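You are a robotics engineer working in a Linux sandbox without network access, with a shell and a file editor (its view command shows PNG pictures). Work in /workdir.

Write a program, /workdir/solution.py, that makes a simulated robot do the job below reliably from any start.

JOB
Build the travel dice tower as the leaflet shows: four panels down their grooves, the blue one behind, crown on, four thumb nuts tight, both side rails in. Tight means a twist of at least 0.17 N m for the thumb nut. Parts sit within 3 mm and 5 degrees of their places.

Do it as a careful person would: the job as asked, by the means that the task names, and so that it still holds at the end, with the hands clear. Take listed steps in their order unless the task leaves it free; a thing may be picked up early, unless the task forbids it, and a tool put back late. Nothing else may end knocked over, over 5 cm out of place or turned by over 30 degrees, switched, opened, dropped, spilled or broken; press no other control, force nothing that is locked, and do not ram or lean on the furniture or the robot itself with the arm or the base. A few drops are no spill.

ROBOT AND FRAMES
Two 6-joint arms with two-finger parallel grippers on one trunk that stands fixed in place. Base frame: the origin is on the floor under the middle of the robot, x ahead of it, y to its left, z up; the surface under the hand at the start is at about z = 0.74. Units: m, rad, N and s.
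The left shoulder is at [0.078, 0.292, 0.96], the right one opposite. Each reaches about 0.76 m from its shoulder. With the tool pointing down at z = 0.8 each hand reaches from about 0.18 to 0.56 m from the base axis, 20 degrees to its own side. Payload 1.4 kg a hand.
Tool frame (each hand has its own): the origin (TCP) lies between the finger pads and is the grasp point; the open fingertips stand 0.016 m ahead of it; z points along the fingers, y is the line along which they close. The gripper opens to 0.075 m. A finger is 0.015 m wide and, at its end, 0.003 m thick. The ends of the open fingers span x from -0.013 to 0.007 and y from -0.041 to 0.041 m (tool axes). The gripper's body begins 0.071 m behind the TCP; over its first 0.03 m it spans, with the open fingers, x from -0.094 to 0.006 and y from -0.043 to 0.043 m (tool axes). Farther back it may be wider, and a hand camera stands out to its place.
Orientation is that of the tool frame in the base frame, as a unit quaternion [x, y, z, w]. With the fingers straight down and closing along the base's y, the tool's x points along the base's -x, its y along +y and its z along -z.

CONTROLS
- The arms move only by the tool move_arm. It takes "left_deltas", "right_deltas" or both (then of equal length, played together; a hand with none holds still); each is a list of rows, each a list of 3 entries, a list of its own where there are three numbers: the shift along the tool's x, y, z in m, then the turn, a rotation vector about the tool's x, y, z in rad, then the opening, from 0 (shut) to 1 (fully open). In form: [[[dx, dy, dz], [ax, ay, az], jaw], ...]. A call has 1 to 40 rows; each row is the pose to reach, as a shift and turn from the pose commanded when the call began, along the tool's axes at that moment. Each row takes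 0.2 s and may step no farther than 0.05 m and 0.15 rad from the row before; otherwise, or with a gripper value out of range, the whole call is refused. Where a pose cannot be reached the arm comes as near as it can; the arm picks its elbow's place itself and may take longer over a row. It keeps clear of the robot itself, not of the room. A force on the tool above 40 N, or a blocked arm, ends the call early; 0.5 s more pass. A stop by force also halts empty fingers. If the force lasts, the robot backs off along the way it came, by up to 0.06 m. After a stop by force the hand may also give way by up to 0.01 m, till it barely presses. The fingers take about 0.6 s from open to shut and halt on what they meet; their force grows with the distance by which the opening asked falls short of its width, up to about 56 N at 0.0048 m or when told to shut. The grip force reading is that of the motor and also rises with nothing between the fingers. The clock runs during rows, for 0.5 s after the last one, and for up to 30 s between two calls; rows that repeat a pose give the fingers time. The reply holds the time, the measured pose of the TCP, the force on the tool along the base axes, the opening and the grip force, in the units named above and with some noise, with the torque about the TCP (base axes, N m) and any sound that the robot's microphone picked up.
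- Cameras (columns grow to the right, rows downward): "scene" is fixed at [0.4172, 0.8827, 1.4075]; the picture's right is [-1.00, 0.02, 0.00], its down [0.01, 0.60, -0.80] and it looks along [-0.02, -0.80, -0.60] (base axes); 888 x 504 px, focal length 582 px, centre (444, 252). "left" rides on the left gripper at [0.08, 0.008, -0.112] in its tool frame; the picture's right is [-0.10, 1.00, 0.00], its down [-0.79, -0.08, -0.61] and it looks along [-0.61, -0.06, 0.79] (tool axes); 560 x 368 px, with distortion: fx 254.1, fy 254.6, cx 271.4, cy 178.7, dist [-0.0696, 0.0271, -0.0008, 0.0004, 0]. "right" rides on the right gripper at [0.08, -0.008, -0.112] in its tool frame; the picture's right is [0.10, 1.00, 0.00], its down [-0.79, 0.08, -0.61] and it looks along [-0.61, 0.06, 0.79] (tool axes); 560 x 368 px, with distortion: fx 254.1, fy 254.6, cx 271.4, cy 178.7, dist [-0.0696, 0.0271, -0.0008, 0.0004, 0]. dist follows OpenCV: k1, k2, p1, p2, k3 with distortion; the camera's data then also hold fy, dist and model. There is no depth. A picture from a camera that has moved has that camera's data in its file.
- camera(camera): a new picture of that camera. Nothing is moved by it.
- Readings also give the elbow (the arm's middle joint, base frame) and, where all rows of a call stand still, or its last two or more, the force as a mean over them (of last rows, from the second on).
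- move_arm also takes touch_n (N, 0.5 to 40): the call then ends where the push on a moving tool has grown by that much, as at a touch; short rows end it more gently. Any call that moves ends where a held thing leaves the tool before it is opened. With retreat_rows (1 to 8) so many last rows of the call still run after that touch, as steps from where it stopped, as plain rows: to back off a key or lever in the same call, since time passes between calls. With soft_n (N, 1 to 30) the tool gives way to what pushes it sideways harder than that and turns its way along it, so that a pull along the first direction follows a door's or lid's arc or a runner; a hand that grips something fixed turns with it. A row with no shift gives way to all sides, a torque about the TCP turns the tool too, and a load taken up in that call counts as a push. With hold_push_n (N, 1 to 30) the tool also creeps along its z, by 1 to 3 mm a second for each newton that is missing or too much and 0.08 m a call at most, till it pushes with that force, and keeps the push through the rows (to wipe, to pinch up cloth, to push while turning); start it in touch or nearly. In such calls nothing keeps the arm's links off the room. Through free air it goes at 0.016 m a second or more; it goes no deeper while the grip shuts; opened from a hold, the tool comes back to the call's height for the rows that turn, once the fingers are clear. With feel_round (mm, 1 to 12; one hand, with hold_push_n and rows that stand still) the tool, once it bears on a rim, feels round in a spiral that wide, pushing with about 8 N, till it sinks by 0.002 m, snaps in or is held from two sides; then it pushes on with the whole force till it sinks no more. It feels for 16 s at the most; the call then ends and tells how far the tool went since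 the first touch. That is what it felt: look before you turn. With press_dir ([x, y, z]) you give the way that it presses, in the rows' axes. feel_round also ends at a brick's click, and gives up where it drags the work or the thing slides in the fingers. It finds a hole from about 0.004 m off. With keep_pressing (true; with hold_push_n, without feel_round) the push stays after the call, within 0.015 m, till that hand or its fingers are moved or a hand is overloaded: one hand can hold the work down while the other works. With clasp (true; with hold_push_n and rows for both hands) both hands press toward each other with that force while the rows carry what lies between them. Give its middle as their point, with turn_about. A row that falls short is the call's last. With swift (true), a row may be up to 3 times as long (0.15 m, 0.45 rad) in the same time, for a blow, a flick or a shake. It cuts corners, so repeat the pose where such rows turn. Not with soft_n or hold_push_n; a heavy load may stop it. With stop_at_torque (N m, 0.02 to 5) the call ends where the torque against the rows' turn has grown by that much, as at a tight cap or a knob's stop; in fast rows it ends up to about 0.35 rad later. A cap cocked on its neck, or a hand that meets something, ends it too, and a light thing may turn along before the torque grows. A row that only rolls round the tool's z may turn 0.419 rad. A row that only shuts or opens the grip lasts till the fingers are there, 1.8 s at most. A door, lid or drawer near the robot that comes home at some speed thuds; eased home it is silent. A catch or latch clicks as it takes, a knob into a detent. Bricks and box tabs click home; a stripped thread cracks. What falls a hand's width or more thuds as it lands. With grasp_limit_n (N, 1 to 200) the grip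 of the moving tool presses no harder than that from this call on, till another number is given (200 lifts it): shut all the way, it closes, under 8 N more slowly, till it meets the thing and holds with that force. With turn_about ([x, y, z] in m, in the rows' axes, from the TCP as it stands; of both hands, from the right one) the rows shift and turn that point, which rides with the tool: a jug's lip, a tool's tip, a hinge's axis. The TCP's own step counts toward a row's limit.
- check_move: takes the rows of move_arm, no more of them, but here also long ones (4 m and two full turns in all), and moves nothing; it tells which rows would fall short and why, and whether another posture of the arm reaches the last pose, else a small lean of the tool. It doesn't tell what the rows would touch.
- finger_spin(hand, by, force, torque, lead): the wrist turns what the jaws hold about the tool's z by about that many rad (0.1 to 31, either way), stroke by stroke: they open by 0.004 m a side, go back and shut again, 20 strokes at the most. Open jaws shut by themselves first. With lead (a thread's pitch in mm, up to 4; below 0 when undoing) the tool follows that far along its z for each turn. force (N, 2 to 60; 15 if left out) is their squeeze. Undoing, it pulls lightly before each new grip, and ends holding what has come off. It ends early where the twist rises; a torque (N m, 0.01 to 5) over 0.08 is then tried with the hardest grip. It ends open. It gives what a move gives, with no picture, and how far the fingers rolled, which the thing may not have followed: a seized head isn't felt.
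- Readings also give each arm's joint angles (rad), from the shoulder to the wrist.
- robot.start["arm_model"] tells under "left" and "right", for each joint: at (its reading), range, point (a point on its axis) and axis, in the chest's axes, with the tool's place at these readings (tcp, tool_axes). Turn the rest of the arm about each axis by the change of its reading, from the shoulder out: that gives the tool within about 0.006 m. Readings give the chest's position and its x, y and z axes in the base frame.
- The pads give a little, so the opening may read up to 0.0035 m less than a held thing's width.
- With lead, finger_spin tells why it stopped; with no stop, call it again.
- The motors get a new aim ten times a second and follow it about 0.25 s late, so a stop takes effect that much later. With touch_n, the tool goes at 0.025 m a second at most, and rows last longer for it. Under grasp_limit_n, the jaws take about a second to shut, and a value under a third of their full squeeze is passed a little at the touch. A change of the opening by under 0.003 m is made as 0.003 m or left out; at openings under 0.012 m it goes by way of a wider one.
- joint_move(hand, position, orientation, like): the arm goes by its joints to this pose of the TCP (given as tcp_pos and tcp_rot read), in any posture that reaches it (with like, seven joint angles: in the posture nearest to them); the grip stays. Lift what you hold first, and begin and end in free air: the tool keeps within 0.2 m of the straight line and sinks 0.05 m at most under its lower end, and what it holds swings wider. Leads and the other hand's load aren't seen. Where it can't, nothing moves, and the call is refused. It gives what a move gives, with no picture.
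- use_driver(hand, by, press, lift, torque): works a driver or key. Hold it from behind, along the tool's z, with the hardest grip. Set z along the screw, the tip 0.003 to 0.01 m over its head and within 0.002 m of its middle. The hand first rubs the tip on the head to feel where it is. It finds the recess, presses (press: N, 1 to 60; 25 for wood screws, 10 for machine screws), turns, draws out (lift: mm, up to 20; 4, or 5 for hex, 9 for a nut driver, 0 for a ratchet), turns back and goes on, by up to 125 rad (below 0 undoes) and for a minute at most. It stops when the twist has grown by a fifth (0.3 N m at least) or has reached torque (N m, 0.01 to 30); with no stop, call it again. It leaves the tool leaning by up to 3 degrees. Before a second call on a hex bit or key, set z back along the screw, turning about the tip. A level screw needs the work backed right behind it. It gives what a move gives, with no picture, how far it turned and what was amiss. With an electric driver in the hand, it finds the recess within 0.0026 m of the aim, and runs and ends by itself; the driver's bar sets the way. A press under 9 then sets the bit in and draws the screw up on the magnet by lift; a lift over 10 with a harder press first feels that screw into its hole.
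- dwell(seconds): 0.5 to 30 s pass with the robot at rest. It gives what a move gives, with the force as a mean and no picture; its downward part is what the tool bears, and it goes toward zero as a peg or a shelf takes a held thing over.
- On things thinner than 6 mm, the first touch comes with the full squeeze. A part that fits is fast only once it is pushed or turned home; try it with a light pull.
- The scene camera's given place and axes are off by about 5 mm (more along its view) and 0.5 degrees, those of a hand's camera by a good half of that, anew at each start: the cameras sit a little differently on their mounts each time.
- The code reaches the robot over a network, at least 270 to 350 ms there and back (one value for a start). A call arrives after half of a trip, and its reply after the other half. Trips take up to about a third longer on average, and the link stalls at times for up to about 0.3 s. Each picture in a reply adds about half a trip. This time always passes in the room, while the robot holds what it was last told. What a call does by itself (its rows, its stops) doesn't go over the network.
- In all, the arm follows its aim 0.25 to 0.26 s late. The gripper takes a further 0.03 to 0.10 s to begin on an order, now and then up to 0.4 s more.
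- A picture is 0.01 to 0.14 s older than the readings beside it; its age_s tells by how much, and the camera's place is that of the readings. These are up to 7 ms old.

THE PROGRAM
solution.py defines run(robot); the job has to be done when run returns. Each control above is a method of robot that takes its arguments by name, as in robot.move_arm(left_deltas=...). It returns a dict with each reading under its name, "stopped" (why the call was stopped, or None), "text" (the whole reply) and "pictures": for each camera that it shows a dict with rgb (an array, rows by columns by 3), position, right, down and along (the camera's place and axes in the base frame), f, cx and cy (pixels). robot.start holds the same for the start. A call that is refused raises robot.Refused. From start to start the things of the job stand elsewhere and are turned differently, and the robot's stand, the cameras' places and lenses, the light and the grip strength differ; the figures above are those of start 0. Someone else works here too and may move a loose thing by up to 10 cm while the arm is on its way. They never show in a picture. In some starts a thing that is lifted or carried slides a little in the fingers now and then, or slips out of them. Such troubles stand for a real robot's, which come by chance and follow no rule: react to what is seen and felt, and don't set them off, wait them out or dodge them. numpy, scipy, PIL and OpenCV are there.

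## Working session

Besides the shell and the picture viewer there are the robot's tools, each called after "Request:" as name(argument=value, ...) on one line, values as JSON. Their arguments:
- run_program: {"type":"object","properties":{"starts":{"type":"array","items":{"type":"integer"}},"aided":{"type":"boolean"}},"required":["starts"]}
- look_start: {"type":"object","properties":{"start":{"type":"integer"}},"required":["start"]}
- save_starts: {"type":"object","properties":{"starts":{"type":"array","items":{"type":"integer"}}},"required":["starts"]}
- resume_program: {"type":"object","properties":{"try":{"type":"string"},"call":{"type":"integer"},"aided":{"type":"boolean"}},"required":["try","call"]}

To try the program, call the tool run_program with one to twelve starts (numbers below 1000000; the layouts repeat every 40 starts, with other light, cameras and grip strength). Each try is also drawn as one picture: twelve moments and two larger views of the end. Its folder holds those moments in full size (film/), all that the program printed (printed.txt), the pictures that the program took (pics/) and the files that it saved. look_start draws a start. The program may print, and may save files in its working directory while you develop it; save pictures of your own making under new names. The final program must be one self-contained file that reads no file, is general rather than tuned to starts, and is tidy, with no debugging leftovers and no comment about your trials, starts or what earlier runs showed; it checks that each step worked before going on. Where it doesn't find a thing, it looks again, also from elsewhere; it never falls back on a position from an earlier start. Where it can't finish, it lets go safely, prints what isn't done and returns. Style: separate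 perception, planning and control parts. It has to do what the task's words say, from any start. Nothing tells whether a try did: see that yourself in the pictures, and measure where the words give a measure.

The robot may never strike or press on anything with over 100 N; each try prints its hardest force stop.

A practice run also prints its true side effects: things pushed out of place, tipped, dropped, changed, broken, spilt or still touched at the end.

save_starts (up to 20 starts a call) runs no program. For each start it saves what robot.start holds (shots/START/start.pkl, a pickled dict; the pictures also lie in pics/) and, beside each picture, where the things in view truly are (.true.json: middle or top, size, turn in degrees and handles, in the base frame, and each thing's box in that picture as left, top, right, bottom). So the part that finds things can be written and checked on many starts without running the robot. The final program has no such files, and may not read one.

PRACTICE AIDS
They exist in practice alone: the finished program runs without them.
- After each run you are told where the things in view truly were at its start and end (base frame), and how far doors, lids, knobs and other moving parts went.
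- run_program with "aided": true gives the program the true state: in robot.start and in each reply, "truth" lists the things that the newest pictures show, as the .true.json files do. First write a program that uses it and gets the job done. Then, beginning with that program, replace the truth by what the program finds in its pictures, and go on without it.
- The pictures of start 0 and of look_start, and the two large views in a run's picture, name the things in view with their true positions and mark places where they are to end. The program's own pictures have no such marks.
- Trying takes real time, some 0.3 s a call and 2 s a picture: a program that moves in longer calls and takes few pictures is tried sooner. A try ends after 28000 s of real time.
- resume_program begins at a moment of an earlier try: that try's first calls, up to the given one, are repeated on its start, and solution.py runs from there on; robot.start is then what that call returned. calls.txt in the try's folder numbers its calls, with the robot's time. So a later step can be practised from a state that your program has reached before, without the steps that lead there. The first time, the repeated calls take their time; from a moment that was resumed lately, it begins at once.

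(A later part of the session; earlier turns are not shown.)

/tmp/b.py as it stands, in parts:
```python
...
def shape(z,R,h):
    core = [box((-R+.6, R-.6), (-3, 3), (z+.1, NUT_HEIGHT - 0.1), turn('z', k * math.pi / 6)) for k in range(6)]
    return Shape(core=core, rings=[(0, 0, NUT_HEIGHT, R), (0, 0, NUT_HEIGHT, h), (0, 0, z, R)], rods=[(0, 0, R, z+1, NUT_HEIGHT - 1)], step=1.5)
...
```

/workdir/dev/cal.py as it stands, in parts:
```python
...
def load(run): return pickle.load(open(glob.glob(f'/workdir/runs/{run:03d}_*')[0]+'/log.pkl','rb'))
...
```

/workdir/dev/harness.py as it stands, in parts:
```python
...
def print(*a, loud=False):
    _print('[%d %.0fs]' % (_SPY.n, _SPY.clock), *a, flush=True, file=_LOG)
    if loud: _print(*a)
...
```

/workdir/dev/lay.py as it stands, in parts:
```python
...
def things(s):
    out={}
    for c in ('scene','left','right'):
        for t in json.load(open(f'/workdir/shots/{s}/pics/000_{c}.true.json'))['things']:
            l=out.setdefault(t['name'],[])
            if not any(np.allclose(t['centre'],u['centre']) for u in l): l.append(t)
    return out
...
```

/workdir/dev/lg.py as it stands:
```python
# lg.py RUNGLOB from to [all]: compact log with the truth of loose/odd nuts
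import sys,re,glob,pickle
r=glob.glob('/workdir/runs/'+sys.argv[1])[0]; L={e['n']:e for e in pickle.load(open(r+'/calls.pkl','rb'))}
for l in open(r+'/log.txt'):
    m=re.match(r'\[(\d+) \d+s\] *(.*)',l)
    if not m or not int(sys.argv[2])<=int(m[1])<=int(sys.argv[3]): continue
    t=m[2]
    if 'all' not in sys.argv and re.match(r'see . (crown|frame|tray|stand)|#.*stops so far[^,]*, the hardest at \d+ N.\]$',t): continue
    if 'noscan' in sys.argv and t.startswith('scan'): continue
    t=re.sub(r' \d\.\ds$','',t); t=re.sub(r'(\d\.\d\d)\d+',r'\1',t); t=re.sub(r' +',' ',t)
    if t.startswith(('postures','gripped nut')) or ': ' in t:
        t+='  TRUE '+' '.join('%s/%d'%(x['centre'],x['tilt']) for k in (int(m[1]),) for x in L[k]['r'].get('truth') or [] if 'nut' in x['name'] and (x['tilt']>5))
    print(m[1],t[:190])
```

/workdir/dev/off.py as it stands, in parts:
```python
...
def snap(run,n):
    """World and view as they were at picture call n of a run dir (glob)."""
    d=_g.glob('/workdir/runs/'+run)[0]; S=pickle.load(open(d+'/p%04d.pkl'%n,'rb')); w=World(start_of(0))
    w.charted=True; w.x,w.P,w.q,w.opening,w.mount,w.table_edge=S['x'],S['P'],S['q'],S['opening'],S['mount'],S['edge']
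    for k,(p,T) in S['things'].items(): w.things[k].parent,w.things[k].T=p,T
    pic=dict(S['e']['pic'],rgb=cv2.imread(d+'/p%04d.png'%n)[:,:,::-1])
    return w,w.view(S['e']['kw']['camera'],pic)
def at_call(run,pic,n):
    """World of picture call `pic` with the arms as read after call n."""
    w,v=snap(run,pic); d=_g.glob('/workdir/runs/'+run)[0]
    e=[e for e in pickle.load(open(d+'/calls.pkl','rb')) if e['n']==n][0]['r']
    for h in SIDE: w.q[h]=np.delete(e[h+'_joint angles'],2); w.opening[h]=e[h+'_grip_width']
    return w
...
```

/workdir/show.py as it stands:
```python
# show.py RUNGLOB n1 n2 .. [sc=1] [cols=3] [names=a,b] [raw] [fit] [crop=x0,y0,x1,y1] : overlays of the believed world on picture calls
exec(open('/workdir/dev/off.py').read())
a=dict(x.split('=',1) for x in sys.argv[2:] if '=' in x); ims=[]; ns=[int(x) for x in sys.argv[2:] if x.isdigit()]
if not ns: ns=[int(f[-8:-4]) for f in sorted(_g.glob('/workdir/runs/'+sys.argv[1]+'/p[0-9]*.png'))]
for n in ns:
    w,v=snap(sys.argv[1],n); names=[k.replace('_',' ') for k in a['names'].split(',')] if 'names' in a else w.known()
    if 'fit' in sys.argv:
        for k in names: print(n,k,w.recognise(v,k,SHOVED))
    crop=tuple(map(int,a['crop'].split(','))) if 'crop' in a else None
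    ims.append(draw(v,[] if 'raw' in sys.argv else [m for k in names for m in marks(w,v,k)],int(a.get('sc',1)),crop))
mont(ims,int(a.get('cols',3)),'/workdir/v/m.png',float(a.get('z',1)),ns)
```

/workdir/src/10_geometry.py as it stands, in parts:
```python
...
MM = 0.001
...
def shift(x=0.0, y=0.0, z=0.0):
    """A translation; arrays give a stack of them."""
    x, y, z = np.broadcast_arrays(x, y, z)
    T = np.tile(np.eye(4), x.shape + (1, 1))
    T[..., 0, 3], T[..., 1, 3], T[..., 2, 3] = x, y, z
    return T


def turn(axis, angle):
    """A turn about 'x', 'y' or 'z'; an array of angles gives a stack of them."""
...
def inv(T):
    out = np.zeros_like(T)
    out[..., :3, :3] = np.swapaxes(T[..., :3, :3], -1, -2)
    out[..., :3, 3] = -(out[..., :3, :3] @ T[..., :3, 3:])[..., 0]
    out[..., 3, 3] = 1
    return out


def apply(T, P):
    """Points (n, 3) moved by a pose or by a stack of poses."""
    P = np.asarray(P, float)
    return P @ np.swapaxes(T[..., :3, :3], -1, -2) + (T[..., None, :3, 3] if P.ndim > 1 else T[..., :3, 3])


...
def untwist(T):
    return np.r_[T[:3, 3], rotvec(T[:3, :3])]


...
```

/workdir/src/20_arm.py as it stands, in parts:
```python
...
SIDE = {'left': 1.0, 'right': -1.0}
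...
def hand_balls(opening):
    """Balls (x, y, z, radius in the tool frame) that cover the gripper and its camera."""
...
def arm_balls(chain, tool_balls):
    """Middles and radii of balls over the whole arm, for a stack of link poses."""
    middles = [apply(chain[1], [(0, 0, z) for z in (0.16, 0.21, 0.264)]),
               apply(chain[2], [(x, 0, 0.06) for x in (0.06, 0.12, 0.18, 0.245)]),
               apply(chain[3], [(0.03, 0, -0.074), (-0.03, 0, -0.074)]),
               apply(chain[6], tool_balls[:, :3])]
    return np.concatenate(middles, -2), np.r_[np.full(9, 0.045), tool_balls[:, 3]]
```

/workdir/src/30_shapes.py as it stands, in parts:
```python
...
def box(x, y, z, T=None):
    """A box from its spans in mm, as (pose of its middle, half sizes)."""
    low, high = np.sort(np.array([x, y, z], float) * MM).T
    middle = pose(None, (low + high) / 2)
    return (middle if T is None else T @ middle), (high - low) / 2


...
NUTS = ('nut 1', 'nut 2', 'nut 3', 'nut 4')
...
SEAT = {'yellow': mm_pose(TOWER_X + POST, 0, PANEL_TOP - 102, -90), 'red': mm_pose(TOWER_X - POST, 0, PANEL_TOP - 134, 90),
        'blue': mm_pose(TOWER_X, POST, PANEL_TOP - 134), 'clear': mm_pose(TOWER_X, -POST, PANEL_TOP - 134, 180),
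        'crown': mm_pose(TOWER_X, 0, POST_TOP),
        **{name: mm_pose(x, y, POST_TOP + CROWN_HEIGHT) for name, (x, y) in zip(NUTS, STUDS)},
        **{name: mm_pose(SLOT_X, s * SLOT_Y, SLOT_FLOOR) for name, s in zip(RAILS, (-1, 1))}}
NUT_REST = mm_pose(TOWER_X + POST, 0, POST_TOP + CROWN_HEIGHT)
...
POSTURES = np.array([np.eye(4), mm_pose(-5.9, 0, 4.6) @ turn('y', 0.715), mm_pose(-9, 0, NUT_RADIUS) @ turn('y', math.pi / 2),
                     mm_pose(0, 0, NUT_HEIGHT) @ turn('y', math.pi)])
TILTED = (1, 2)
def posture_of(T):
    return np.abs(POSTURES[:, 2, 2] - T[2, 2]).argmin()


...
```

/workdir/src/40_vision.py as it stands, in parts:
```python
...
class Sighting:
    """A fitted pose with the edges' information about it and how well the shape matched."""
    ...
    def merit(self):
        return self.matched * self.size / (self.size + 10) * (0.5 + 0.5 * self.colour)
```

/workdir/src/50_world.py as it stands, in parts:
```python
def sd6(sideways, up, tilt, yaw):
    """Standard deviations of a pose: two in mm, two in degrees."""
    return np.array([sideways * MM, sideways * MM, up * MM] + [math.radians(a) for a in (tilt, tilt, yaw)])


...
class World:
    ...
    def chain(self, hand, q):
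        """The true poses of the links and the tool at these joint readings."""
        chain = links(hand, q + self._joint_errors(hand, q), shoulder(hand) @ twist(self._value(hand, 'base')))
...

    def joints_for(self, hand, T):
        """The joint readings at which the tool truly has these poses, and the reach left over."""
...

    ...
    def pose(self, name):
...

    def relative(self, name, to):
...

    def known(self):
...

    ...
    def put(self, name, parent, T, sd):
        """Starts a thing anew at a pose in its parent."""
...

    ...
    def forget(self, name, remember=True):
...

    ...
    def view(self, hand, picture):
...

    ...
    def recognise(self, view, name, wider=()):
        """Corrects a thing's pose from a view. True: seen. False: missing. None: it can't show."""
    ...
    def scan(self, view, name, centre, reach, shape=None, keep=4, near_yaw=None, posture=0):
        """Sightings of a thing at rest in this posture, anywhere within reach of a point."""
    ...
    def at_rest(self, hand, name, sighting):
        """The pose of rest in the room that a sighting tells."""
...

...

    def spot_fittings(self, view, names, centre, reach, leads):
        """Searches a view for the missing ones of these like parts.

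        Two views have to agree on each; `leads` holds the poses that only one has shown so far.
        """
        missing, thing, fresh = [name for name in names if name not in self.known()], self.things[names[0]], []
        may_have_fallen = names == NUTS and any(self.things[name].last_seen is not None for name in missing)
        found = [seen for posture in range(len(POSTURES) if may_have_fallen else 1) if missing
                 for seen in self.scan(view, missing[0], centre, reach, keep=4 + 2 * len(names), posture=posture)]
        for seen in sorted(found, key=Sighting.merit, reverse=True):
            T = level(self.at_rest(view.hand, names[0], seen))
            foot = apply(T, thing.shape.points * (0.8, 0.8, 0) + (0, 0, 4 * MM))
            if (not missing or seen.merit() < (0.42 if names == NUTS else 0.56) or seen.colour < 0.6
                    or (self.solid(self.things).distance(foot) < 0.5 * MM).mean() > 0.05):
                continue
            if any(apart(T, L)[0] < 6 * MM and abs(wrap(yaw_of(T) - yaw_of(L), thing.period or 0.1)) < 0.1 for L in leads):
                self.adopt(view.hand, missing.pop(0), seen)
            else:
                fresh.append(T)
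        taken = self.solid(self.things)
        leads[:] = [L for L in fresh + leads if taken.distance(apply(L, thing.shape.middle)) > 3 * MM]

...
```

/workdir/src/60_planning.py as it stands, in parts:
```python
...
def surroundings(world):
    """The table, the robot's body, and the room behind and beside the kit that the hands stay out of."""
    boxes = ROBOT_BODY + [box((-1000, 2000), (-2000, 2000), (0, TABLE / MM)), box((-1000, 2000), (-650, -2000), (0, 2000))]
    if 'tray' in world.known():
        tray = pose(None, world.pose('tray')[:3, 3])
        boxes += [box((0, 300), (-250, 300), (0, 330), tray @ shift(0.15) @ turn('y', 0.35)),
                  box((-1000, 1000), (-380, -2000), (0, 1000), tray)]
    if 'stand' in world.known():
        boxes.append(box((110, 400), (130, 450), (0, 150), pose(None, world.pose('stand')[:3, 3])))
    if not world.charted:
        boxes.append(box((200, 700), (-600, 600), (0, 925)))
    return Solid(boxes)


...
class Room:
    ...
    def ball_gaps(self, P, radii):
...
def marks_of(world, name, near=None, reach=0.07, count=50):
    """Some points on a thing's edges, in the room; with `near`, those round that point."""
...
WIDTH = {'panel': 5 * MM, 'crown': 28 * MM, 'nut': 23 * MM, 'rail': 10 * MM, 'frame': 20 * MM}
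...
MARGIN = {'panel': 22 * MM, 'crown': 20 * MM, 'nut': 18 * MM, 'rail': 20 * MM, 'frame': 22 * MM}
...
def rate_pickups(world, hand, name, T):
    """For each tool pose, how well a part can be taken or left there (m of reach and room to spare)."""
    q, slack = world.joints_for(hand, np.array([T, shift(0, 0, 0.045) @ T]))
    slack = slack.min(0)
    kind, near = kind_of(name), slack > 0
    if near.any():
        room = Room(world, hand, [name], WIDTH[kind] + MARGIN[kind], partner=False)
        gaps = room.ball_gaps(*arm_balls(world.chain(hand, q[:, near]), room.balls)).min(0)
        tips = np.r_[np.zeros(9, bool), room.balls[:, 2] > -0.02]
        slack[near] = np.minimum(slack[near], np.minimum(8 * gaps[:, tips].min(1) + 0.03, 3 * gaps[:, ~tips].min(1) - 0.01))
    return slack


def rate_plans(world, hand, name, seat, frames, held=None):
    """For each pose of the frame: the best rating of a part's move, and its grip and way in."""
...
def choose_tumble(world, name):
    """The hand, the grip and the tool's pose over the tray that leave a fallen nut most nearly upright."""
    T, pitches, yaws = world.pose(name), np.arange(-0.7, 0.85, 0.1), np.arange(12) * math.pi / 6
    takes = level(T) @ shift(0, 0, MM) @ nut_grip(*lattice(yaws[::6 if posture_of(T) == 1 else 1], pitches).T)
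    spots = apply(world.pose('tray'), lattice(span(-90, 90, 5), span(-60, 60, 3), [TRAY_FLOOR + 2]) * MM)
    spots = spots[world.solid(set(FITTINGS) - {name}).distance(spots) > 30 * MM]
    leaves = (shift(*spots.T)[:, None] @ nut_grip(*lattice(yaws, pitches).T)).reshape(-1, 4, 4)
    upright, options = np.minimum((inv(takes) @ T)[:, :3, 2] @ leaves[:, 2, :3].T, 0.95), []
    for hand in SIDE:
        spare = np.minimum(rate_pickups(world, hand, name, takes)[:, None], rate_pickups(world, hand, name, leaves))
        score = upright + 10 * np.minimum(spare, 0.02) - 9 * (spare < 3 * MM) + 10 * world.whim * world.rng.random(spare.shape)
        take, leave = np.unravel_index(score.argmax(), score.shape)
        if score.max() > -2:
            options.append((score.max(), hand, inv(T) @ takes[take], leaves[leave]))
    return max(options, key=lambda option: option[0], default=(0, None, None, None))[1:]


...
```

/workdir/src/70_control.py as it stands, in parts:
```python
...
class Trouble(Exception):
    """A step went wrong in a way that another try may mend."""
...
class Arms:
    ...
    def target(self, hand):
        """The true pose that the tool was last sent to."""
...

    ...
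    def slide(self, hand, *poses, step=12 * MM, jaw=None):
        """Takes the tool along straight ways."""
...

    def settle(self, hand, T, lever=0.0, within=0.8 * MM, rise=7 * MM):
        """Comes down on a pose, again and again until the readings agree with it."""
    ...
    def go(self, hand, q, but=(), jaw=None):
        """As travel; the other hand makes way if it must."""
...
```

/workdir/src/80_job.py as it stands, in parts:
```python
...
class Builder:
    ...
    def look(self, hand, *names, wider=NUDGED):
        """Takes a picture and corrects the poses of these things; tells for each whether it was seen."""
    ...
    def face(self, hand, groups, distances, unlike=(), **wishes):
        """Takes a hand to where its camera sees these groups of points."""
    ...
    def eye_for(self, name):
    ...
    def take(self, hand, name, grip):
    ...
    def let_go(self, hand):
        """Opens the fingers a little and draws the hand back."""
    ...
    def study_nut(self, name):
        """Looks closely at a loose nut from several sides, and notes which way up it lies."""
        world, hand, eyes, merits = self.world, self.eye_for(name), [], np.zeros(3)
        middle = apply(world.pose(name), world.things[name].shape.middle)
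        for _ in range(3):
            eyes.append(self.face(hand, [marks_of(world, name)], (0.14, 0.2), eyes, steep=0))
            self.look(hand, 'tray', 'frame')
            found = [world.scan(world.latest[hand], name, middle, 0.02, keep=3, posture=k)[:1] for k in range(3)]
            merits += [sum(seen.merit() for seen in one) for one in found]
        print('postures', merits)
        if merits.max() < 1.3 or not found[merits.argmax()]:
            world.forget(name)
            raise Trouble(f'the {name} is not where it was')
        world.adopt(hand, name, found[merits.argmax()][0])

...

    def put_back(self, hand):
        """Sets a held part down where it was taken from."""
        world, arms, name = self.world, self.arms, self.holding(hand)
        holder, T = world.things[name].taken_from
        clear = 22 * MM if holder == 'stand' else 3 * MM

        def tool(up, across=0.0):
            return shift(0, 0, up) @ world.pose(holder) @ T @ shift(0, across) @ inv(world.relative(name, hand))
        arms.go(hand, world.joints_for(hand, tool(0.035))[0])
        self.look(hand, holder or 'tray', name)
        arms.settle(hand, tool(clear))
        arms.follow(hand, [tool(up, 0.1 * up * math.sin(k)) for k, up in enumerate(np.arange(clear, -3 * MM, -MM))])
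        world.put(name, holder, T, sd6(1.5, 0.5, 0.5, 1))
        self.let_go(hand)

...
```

```bash
cd /workdir && python - <<'E'
import pickle,numpy as np
L={e['n']:e for e in pickle.load(open('runs/027_start13/calls.pkl','rb'))}
for n in list(range(129,135))+list(range(616,622)):
    e=L[n]; r=e['r']
    print(n,e.get('name',e.get('f')),[k for k in e['kw']],r.get('right_tcp_pos'),r.get('right_tcp_rot'),r.get('right_grip_width'),r.get('right_force'),(r.get('stopped') or '')[:40],[(x['centre'],x['tilt']) for x in r.get('truth') or [] if 'nut' in x['name'] and x['tilt']>5])
E
python dev/lg.py '027_start47' 300 420 noscan | grep -v "see . nut . True\|steer\|watch" | cut -c1-170 | head -30
```

```text
129 move_arm ['right_deltas'] [0.5444, -0.2762, 0.7748] [0.786, -0.515, 0.3, 0.163] 0.0411 [-1.2, -0.4, 1.4]  [([0.555, -0.279, 0.753], 180)]
130 move_arm ['right_deltas'] [0.5483, -0.2793, 0.766] [0.784, -0.518, 0.302, 0.163] 0.0408 [-0.6, -0.2, 1.7]  [([0.555, -0.279, 0.753], 180)]
131 move_arm ['right_deltas', 'grasp_limit_n'] [0.5497, -0.2789, 0.7658] [0.783, -0.518, 0.302, 0.162] 0.0224 [-0.9, -0.8, 0.8]  [([0.557, -0.278, 0.754], 180)]
132 move_arm ['right_deltas'] [0.5448, -0.2807, 0.791] [0.786, -0.515, 0.296, 0.17] 0.0234 [-0.5, -0.4, -0.9]  [([0.55, -0.281, 0.761], 178)]
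133 move_arm ['right_deltas'] [0.546, -0.2801, 0.7976] [0.786, -0.516, 0.297, 0.167] 0.0 [-0.9, 0.3, 0.8] stopped in row 1 (right hand): the held  [([0.551, -0.28, 0.753], 180)]
134 move_arm ['right_deltas', 'grasp_limit_n'] [0.546, -0.2802, 0.7977] [0.785, -0.516, 0.297, 0.168] 0.0099 [0.7, 0.8, 0.7]  [([0.551, -0.28, 0.753], 180)]
616 move_arm ['right_deltas'] [0.4958, -0.2472, 0.796] [-0.649, 0.717, -0.183, -0.175] 0.0408 [5.7, 2.8, -2.2]  [([0.501, -0.263, 0.757], 90)]
617 move_arm ['right_deltas'] [0.4951, -0.2552, 0.7773] [-0.649, 0.719, -0.182, -0.173] 0.0408 [1.2, 0.1, 0.1]  [([0.501, -0.263, 0.757], 90)]
618 move_arm ['right_deltas'] [0.4951, -0.2618, 0.768] [-0.645, 0.721, -0.182, -0.177] 0.0408 [-0.7, 0.1, 1.5]  [([0.501, -0.263, 0.757], 90)]
619 move_arm ['right_deltas', 'grasp_limit_n'] [0.495, -0.262, 0.7685] [-0.645, 0.721, -0.18, -0.178] 0.0213 [-1.2, -0.6, -0.1]  [([0.501, -0.263, 0.757], 90)]
620 move_arm ['right_deltas'] [0.4927, -0.2622, 0.7977] [-0.647, 0.719, -0.179, -0.18] 0.0 [1.0, 0.2, 0.1] stopped in row 6 (right hand): the held  [([0.501, -0.279, 0.756], 41)]
621 move_arm ['left_deltas', 'grasp_limit_n'] [0.4927, -0.2622, 0.7978] [-0.647, 0.719, -0.179, -0.18] 0.0 [0.5, 0.1, 0.1]  [([0.501, -0.279, 0.756], 41)]
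310 fit the nut 1: the nut 1 did not go in  TRUE 
329 postures [1.97 1.49 1.85]  TRUE 
336 gripped nut 1 0.02 [ 0.00 0.00 0.00 0.00 0.00 -0.00]  TRUE 
347 TRUE MOVE tower frame [ 0.28 0.07 0.82 -0.08 0.00] -> [ 0.28 0.08 0.82 -0.08 0. ]
354 seated [-0. -0.00 0.00 0.00 0.00 2.09] 5.32 0.00
354 ===== fit the nut 2
361 gripped nut 2 0.02 [-0.00 0.00 0.00 -0.00 -0.00 -0.00]  TRUE 
366 DROPPED nut 2 [ 0.44 -0.08 0.86 ] []
366 fit the nut 2: dropped on purpose  TRUE 
377 see l nut 2 False (0.11 n49 c0.0 s17) moved 0.0 0.0
379 see l nut 2 False (0.11 n49 c0.0 s10) moved 0.0 0.0
381 see r nut 2 False (0.06 n68 c0.0 s1) moved 0.0 0.0
383 see r nut 2 False (0.06 n64 c0.0 s1) moved 0.0 0.0
393 postures [2.23 1.41 1.81]  TRUE 
399 TRUE MOVE fittings tray [ 0.35 -0.22 0.74 -0.09 0. ] -> [ 0.34 -0.22 0.74 -0.09 0. ]
399 gripped nut 2 0.02 [-0. -0.00 -0.00 0.00 -0.00 -0.00]  TRUE 
401 fit the nut 2: the fingers missed the nut 2  TRUE 
416 postures [2.19 1.36 1.79]  TRUE 
```

```bash
cd /workdir && python - <<'E'
import pickle,numpy as np
L={e['n']:e for e in pickle.load(open('runs/027_start47/calls.pkl','rb'))}
for n in list(range(394,403))+list(range(417,426)):
    e=L[n]; r=e['r']
    h='right' if 'right_deltas' in e['kw'] else 'left'
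    print(n,[k[:5] for k in e['kw']],r.get(h+'_tcp_pos'),r.get(h+'_tcp_rot'),r.get(h+'_grip_width'),r.get(h+'_force'),(r.get('stopped') or '')[:40],[(x['name'][-4:],x['centre'],x['yaw']) for x in r.get('truth') or [] if 'tray' in x['name'] or 'nut' in x['name'] and x['centre'][0]<0.3])
E
grep -n "^\[39[4-9] \|^\[40[01] \|^\[41[6-9] \|^\[42[0-5] " runs/027_start47/log.txt | sed 's/  */ /g' | cut -c1-200; python show.py '027_start47' 395 392 sc=2 cols=2
```

```text
394 ['right'] [0.4364, -0.2188, 0.8161] [-0.655, 0.692, 0.215, 0.215] 0.0749 [-1.3, 0.6, 0.4]  [(' nut', [0.232, 0.18, 0.918], 110.0), ('tray', [0.35, -0.225, 0.746], -90.0)]
395 ['camer'] None None None None  [(' nut', [0.232, 0.18, 0.918], 110.0), ('tray', [0.35, -0.225, 0.746], -90.0)]
396 ['right'] [0.4395, -0.2106, 0.7925] [-0.657, 0.688, 0.217, 0.218] 0.0409 [-2.2, 0.7, 0.8]  [(' nut', [0.232, 0.18, 0.918], 110.0), ('tray', [0.35, -0.225, 0.746], -90.0)]
397 ['right'] [0.438, -0.198, 0.7764] [-0.657, 0.688, 0.218, 0.219] 0.0409 [-0.5, -0.2, 0.5]  [(' nut', [0.232, 0.18, 0.918], 110.0), ('tray', [0.35, -0.225, 0.746], -90.0)]
398 ['right'] [0.4366, -0.1928, 0.7675] [-0.656, 0.688, 0.219, 0.219] 0.0409 [-1.0, -0.7, 0.0]  [(' nut', [0.232, 0.18, 0.918], 110.0), ('tray', [0.35, -0.225, 0.746], -90.0)]
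399 ['right', 'grasp'] [0.4386, -0.193, 0.7672] [-0.659, 0.685, 0.217, 0.221] 0.0269 [-0.5, -0.5, 2.2]  [(' nut', [0.232, 0.18, 0.918], 110.0), ('tray', [0.347, -0.225, 0.746], -90.0)]
400 ['right', 'grasp'] [0.438, -0.1929, 0.7667] [-0.66, 0.685, 0.218, 0.221] 0.036 [-0.2, 0.7, -0.1]  [(' nut', [0.232, 0.18, 0.918], 110.0), ('tray', [0.347, -0.225, 0.746], -90.0)]
401 ['right'] [0.4337, -0.2185, 0.8112] [-0.658, 0.688, 0.22, 0.213] 0.036 [2.7, 0.6, -1.2]  [(' nut', [0.232, 0.18, 0.918], 110.0), ('tray', [0.346, -0.225, 0.746], -90.0)]
402 ['right', 'grasp'] [0.4349, -0.2187, 0.8121] [-0.658, 0.687, 0.22, 0.214] 0.0451 [0.9, -0.2, 0.7]  [(' nut', [0.232, 0.18, 0.918], 110.0), ('tray', [0.346, -0.225, 0.746], -90.0)]
417 ['right'] [0.2812, -0.4012, 0.9982] [0.001, 0.999, -0.003, 0.045] 0.0749 [0.7, 0.2, 0.1]  [(' nut', [0.232, 0.18, 0.918], 110.0), ('tray', [0.346, -0.225, 0.746], -90.0)]
418 ['left_'] [0.4342, -0.1584, 0.8247] [0.652, 0.636, -0.273, 0.311] 0.0749 [-0.8, 1.4, 0.4]  [(' nut', [0.232, 0.18, 0.918], 110.0), ('tray', [0.346, -0.225, 0.746], -90.0)]
419 ['camer'] None None None None  [(' nut', [0.232, 0.18, 0.918], 110.0), ('tray', [0.346, -0.225, 0.746], -90.0)]
420 ['left_'] [0.4279, -0.1734, 0.7983] [0.652, 0.635, -0.28, 0.306] 0.0409 [-1.3, 2.0, 1.1]  [(' nut', [0.232, 0.18, 0.918], 110.0), ('tray', [0.346, -0.225, 0.746], -90.0)]
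421 ['left_'] [0.4303, -0.1881, 0.7876] [0.651, 0.633, -0.283, 0.309] 0.0409 [-1.3, 0.6, 0.1]  [(' nut', [0.232, 0.18, 0.918], 110.0), ('tray', [0.346, -0.225, 0.746], -90.0)]
422 ['left_'] [0.4304, -0.1951, 0.7808] [0.652, 0.633, -0.281, 0.307] 0.0409 [-0.8, 1.6, 0.9]  [(' nut', [0.232, 0.18, 0.918], 110.0), ('tray', [0.346, -0.225, 0.746], -90.0)]
423 ['left_'] [0.43, -0.1939, 0.7785] [0.651, 0.636, -0.278, 0.307] 0.0409 [1.1, -0.6, 0.6]  [(' nut', [0.232, 0.18, 0.918], 110.0), ('tray', [0.346, -0.225, 0.746], -90.0)]
424 ['left_', 'grasp'] [0.4309, -0.1945, 0.7792] [0.651, 0.635, -0.277, 0.31] 0.0269 [0.2, -0.2, 0.6]  [(' nut', [0.232, 0.18, 0.918], 110.0), ('tray', [0.345, -0.225, 0.746], -90.0)]
425 ['left_', 'grasp'] [0.4305, -0.1936, 0.7785] [0.651, 0.636, -0.277, 0.307] 0.036 [-1.0, 2.2, 1.1]  [(' nut', [0.232, 0.18, 0.918], 110.0), ('tray', [0.345, -0.225, 0.746], -90.0)]
424:[395 1132s] see r tray True (0.90 n263 c1.0 s1) moved 0.0 0.0 0.2s
425:[395 1132s] see r nut 2 True (0.65 n65 c0.6 s0) moved 0.1 0.0 0.1s
426:[399 1144s] TRUE MOVE fittings tray [ 0.35 -0.225 0.746 -0.09 0. ] -> [ 0.347 -0.225 0.746 -0.09 0. ]
427:[399 1144s] gripped nut 2 0.0269 [-0. -0.0009 -0.0001 0.0035 -0.0045 -0.0084]
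428:[401 1147s] fit the nut 2: the fingers missed the nut 2
442:[416 1188s] see r tray True (0.86 n277 c1.0 s18) moved 0.0 0.0 0.3s
443:[416 1188s] scan nut 2 0.76 0.76 0.75
444:[416 1188s] scan nut 2 0.47 0.44 0.41
445:[416 1188s] scan nut 2 0.62 0.61 0.57
446:[416 1188s] postures [2.1946 1.3661 1.7978]
447:[419 1200s] see l tray True (0.81 n280 c1.0 s11) moved 0.0 0.0 0.3s
448:[419 1200s] see l nut 2 True (0.67 n60 c0.9 s3) moved 0.5 0.0 0.1s
449:[424 1214s] gripped nut 2 0.0269 [-0. 0.0002 0.0005 -0.0045 0.0019 0.0028]Traceback (most recent call last):
  File "/workdir/show.py", line 6, in <module>
    w,v=snap(sys.argv[1],n); names=[k.replace('_',' ') for k in a['names'].split(',')] if 'names' in a else w.known()
        ~~~~^^^^^^^^^^^^^^^
  File "<string>", line 25, in snap
FileNotFoundError: [Errno 2] No such file or directory: '/workdir/runs/027_start47/p0392.pkl'
```

View /workdir/v/m.png

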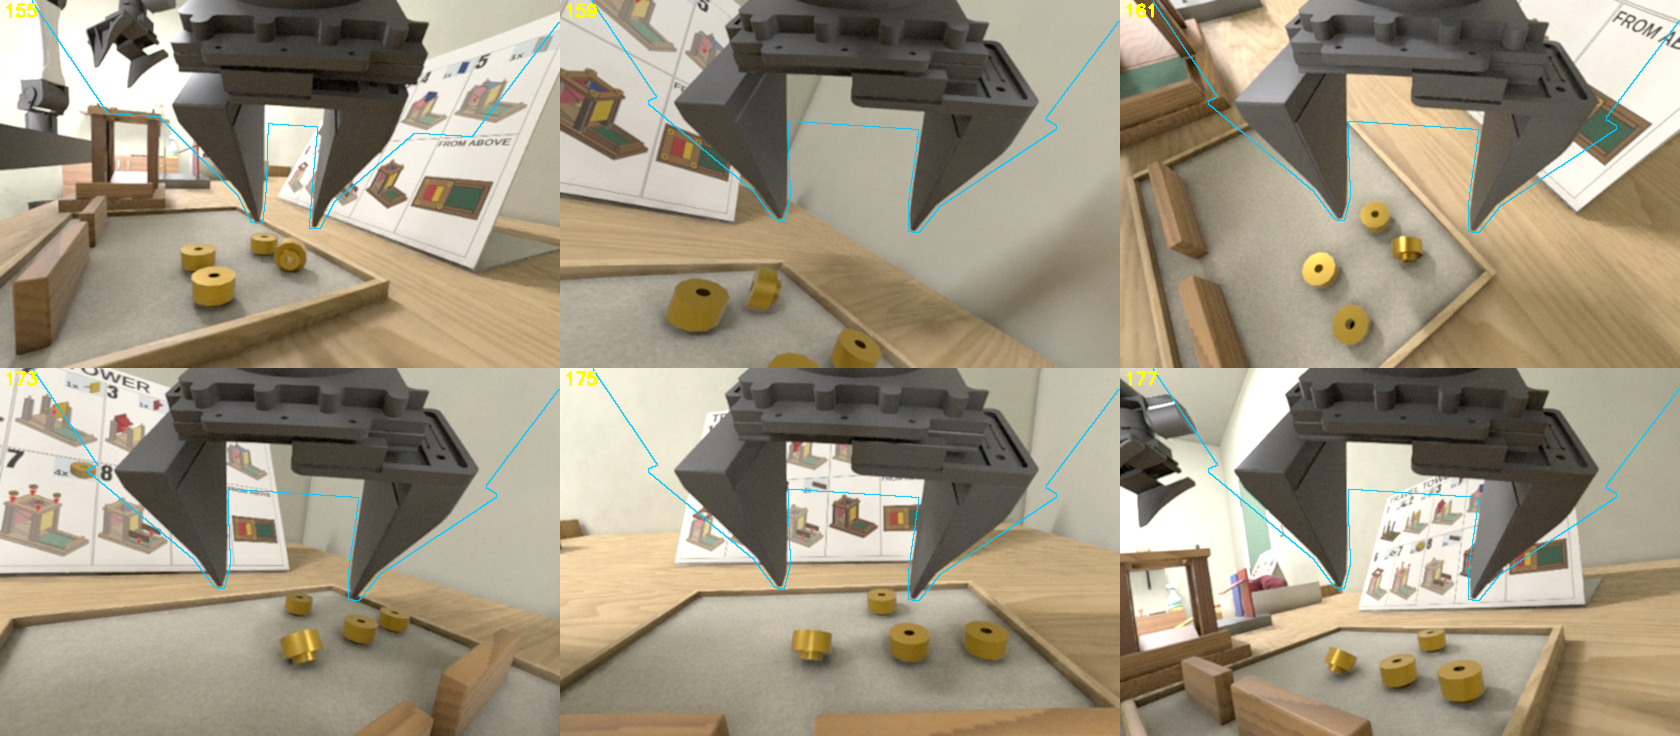

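```bash
cd /workdir && cat src/20_arm.py | sed -n 60,112p
```

```text
def solve_joints(hand, T):
    """Joint angles for tool poses, and the reach that is left over (m; below 0: out of reach)."""
    s = SIDE[hand]
    w = (T @ inv(FLANGE))[..., :3, 3] - shoulder(hand)[:3, 3]
    swing = np.arctan2(w[..., 1], w[..., 0])
    M = turn('z', -swing) @ T @ DOWN
    pitch = np.arctan2(M[..., 0, 2], M[..., 2, 2])
    lean = np.arcsin(np.clip(-M[..., 1, 2], -1, 1))
    roll = np.arctan2(M[..., 1, 0], M[..., 1, 1])
    r = np.hypot(w[..., 0], w[..., 1]) - 0.02 + 0.074 * np.sin(pitch)
    h = w[..., 2] + 0.074 * np.cos(pitch)
    bend = np.arccos(np.clip((r * r + h * h - UPPER_ARM ** 2 - FOREARM ** 2) / (2 * UPPER_ARM * FOREARM), -1, 1))
    lift = np.arctan2(r, h) - np.arctan2(FOREARM * np.sin(bend), UPPER_ARM + FOREARM * np.cos(bend))
    elbow = bend + STRAIGHT_ELBOW
    q = np.stack([-s * swing, lift, elbow, pitch - lift - elbow + math.pi, math.pi / 2 + s * lean, s * roll], -1)
    return q, np.minimum(UPPER_ARM + FOREARM - np.hypot(r, h), slack_of(q))


def within_reach(hand, poses, solve=solve_joints):
    """These tool poses; any that is out of reach is tipped away from the shoulder, as little as will do."""
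    toward = poses[:, :3, 3] - shoulder(hand)[:3, 3]
    about = flat(*poses[:, :3, 3].T, np.arctan2(toward[:, 1], toward[:, 0]))
    tipped = about @ turn('y', -np.arange(0, 0.17, 0.01))[:, None] @ inv(about) @ poses
    return tipped[np.minimum(solve(hand, tipped)[1], 1.5 * MM).argmax(0), np.arange(len(poses))]


def hand_down(yaw, pitch):
    """A tool pointing down; with pitch > 0 its wrist leans toward its camera's side."""
    return turn('z', yaw) @ DOWN @ turn('y', -np.asarray(pitch))


def hand_balls(opening):
    """Balls (x, y, z, radius in the tool frame) that cover the gripper and its camera."""
    balls = []
    for s in (-1, 1):
        for x, out, z, r in [(1, 2, 13, 3), (-7, 2, 12, 3), (2, 3, 3, 4), (-10, 3, 3, 4), (0, 5, -12, 6),
                             (-17, 5, -12, 6), (0, 8, -32, 9), (-28, 8, -32, 9), (-2, 14, -55, 14), (-48, 12, -55, 13)]:
            balls.append((x, s * (opening / MM / 2 + out), z, r))
        balls += [(x, s * 27, -90, 21) for x in (-12, -44, -76)] + [(-87, s * y, -78, 11) for y in (12, 36)]
    balls += [(-12, 0, -90, 21), (-76, 0, -90, 21), (-44, 0, -125, 42), (-44, 0, -170, 42),
              (30, 0, -125, 16), (88, 0, -122, 33)]
    return np.array(balls) * MM


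def arm_balls(chain, tool_balls):
    """Middles and radii of balls over the whole arm, for a stack of link poses."""
    middles = [apply(chain[1], [(0, 0, z) for z in (0.16, 0.21, 0.264)]),
               apply(chain[2], [(x, 0, 0.06) for x in (0.06, 0.12, 0.18, 0.245)]),
               apply(chain[3], [(0.03, 0, -0.074), (-0.03, 0, -0.074)]),
               apply(chain[6], tool_balls[:, :3])]
    return np.concatenate(middles, -2), np.r_[np.full(9, 0.045), tool_balls[:, 3]]
```

```bash
cd /workdir && cat > dev/e2.py <<'E'
from dev.ed import *
sub(40,'''        return self.matched * self.size / (self.size + 10) * (0.5 + 0.5 * self.colour)
''','''        return self.matched * self.size / (self.size + 10) * (0.5 + 0.5 * self.colour)

    def evidence(self):
        """Unlike the merit, this grows with the length of edge that the shape explains."""
        return max(self.matched - 0.45, 0) * self.size * (0.5 + 0.5 * self.colour)
''')
sub(50,'''    def spot_fittings(self''','''    def rests_seen(self, view, name, middle):
        """The poses of rest that a view allows for a nut near a point, each with its evidence."""
        return [(self.at_rest(view.hand, name, seen), seen.evidence()) for posture in range(len(POSTURES))
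                for seen in self.scan(view, name, middle, 0.02, keep=5 if posture in TILTED else 2, posture=posture)]

    def spot_fittings(self''')
s=open('src/50_world.py').read().rstrip('\n')+'''


def weigh_rests(views):
    """From the rests that several views allow: the likeliest, its evidence, and that of the best that lies otherwise."""
    def alike(A, B):
        return A[:3, 2] @ B[:3, 2] > 0.87
    rests = [T for view in views for T, _ in view]
    weights = [sum(max([weight for B, weight in view if alike(A, B)], default=0) for view in views) for A in rests]
    if not rests:
        return None, 0, 0
    best = rests[np.argmax(weights)]
    clearest = max((entry for view in views for entry in view if alike(best, entry[0])), key=lambda entry: entry[1])[0]
    return clearest, max(weights), max([weight for T, weight in zip(rests, weights) if not alike(best, T)], default=0)
'''
open('src/50_world.py','w').write(s)
cut(80,"        world, hand, eyes, merits = self.world, self.eye_for(name), [], np.zeros(3)","    def put_back(",
'''        world, hand, eyes, views = self.world, self.eye_for(name), [], []
        middle, weight, rival = apply(world.pose(name), world.things[name].shape.middle), 0, 0
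        while len(views) < 3 or len(views) < 6 and rival > 0.82 * weight:
            eyes.append(self.face(hand, [marks_of(world, name)], (0.14, 0.2), eyes[-3:], steep=0.1))
            self.look(hand, 'tray', 'frame')
            views.append(world.rests_seen(world.latest[hand], name, middle))
            T, weight, rival = weigh_rests(views)
        print('postures', T is not None and posture_of(T), weight, rival, len(views))
        if weight < 3 * len(views):
            world.forget(name)
            raise Trouble(f'the {name} is not where it was')
        world.put(name, None, T, sd6(3, 0.3, 0.1, 10))
        world.recognise(world.latest[hand], name)

    def stand_up(self, name):
        """Rights a fallen nut: the hand takes it leaning one way and sets it down leaning the other."""
        world, arms, tumbles = self.world, self.arms, 0
        while posture_of(world.pose(name)):
            hand, grip, T = choose_tumble(world, name)
            tumbles += 1
            if hand is None or tumbles > 5:
                raise Trouble(f'the fallen {name} cannot be stood up')
            self.take(hand, name, grip)
            arms.slide(hand, shift(0, 0, 0.035) @ arms.target(hand), step=6 * MM)
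            arms.go(hand, world.joints_for(hand, shift(0, 0, 0.03) @ T)[0])
            arms.settle(hand, T, within=1.5 * MM)
            world.put(name, None, world.pose(name), sd6(3, 3, 1, 1))
            self.let_go(hand)
            self.study_nut(name)

''')
sub(60,"yaws[::6 if posture_of(T) == 1 else 1]","yaws[::6 if posture_of(T) in TILTED else 1]")
sub(60,'''        spare = np.minimum(rate_pickups(world, hand, name, takes)[:, None], rate_pickups(world, hand, name, leaves))
        score = upright + 10 * np.minimum(spare, 0.02) - 9 * (spare < 3 * MM) + 10 * world.whim * world.rng.random(spare.shape)
''','''        rating = rate_pickups(world, hand, name, leaves)
        scope = np.repeat((rating.reshape(-1, len(pitches)) > 5 * MM).mean(1), len(pitches))
        spare = np.minimum(rate_pickups(world, hand, name, takes)[:, None], rating)
        score = (upright + 0.4 * scope + 10 * np.minimum(spare, 0.02) - 9 * (spare < 3 * MM)
                 + 10 * world.whim * world.rng.random(spare.shape))
''')
sub(60,'''"""The hand, the grip and the tool's pose over the tray that leave a fallen nut most nearly upright."""''',
'''"""The hand, the grip and the tool's pose over the tray that leave a fallen nut most nearly upright and in reach."""''')
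sub(60,'''        gaps = room.ball_gaps(*arm_balls(world.chain(hand, q[:, near]), room.balls)).min(0)
        tips = np.r_[np.zeros(9, bool), room.balls[:, 2] > -0.02]
''','''        shut = hand_balls(WIDTH[kind] + np.array(0.3 * MARGIN[kind]))
        balls = np.vstack([room.balls, shut[shut[:, 2] > 0]])
        gaps = room.ball_gaps(*arm_balls(world.chain(hand, q[:, near]), balls)).min(0)
        tips = np.r_[np.zeros(9, bool), balls[:, 2] > -0.02]
'''.replace("np.array(0.3 * MARGIN[kind])","0.2 * MARGIN[kind]"))
sub(60,'''        boxes += [box((0, 300), (-250, 300), (0, 330), tray @ shift(0.15) @ turn('y', 0.35)),''',
'''        behind = max([0.15] + [world.pose(name)[0, 3] - tray[0, 3] + 0.04 for name in world.known()
                               if name in NUTS and world.things[name].parent is None])
        boxes += [box((0, 300), (-250, 300), (0, 330), tray @ shift(behind) @ turn('y', 0.35)),''')
E
python dev/e2.py && cat > dev/t23.py <<'E'
exec(open('/workdir/dev/off.py').read())
D=sum((pickle.load(open('/workdir/v/post%d.pkl'%k,'rb')) for k in (0,1)),[])
o=[]
for run,V in D:
    tr=V[-1]['truth'] or V[0]['truth']
    T,w,r=weigh_rests([[(s[0],Sighting(0,0,0,*s[1:]).evidence()) for S in v['S'] for s in S] for v in V])
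    o.append('%s%d:%d/%d'%('' if posture_of(T)==np.abs(np.array([0,41,90,180])-tr['tilt']).argmin() else 'BAD',posture_of(T),w,r))
print(' '.join(o))
# the nut at the tray wall in 47
w=at_call('027_start47',395,394); name='nut 2'
print(untwist(w.relative(name,'tray')))
for hand in SIDE:
    best,plans=rate_plans(w,hand,name,SEAT[name],w.pose('frame')[None]); print(hand,best, plans[0] and (inv(w.pose('tray'))@w.pose(name)@plans[0][0])[:3,1:3].T)
    best,plans=rate_plans(w,hand,name,NUT_REST,w.pose('frame')[None]); print(hand,best, plans[0] and (inv(w.pose('tray'))@w.pose(name)@plans[0][0])[:3,1:3].T)
w,v=snap('027_start70',287); print([ (n,w.pose(n)[:3,3],posture_of(w.pose(n))) for n in NUTS if n in w.known()]); t=time.time(); r=choose_tumble(w,'nut 2'); print(r[0],time.time()-t)
if r[0]: print(math.degrees(math.acos((r[2]@inv(r[1]))[2,2])), r[2][:3,3])
E
python dev/t23.py
```

```text
2:78/60 3:104/79 3:106/71 3:78/72 2:75/48 1:68/21 1:86/25 0:82/56 1:78/18 0:74/55 3:86/62 2:35/25 3:65/55 2:88/65 0:95/67 0:89/52 3:78/57 2:29/25 3:68/57 2:92/67 1:78/22 1:102/50 2:53/36 0:79/51 2:84/63 3:80/46 3:73/34 2:65/43 1:53/3 1:86/11 1:56/3 1:77/5 1:70/12 1:74/15 2:80/48 3:114/79 BAD0:96/93 2:112/90 3:107/78 2:80/64 0:106/73 0:95/79 0:55/50 0:99/55 0:95/65 0:112/74 0:70/48 2:96/72 3:72/40 3:79/52 2:87/67 0:80/54 3:92/66 3:80/27 3:113/76 3:81/51 3:84/54 3:105/70
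[ 0.038 -0.089  0.006  0.002 -0.001 -1.586]
left [0.014] [[ 0.858 -0.513  0.001]
 [-0.289 -0.484 -0.826]]
left [0.014] [[ 0.858 -0.513  0.001]
 [-0.289 -0.484 -0.826]]
right [0.019] [[ 0.874  0.487  0.002]
 [ 0.276 -0.493 -0.825]]
right [0.038] [[ 1.    -0.015  0.002]
 [-0.003 -0.295 -0.956]]
[('nut 1', array([0.252, 0.184, 0.911]), np.int64(0)), ('nut 2', array([0.581, 0.034, 0.755]), np.int64(3)), ('nut 3', array([ 0.485, -0.273,  0.746]), np.int64(0)), ('nut 4', array([ 0.427, -0.28 ,  0.746]), np.int64(0))]
right 0.26347994804382324
99.78590868168477 [ 0.418 -0.216  0.768]
```

```bash
cd /workdir && python build.py && cat build.py
```

```text
#!/usr/bin/env python
# build.py final | build.py [stop=TITLE] [resume=RUNDIR:TITLE] [extra=file]
import sys,glob,pickle
a=dict(x.split('=',1) for x in sys.argv[1:] if '=' in x)
src=''.join(open(f).read() for f in sorted(glob.glob('/workdir/src/*.py')))
if 'final' not in sys.argv:
    res=None
    if 'resume' in a:
        d,t=a['resume'].split(':'); d=glob.glob('/workdir/runs/'+d)[0]; p=d+'/ck_%s.pkl'%t.replace(' ','_'); res=(p,t); print('resume',d,'call',pickle.load(open(p,'rb'))[0])
    src+='\nRESUME=%r\nSTOP_AT=%r\n'%(res,a.get('stop'))+open('/workdir/dev/harness.py').read()
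    if 'extra' in a: src+=open(a['extra']).read()
compile(src,'solution.py','exec'); open('/workdir/solution.py','w').write(src)
```

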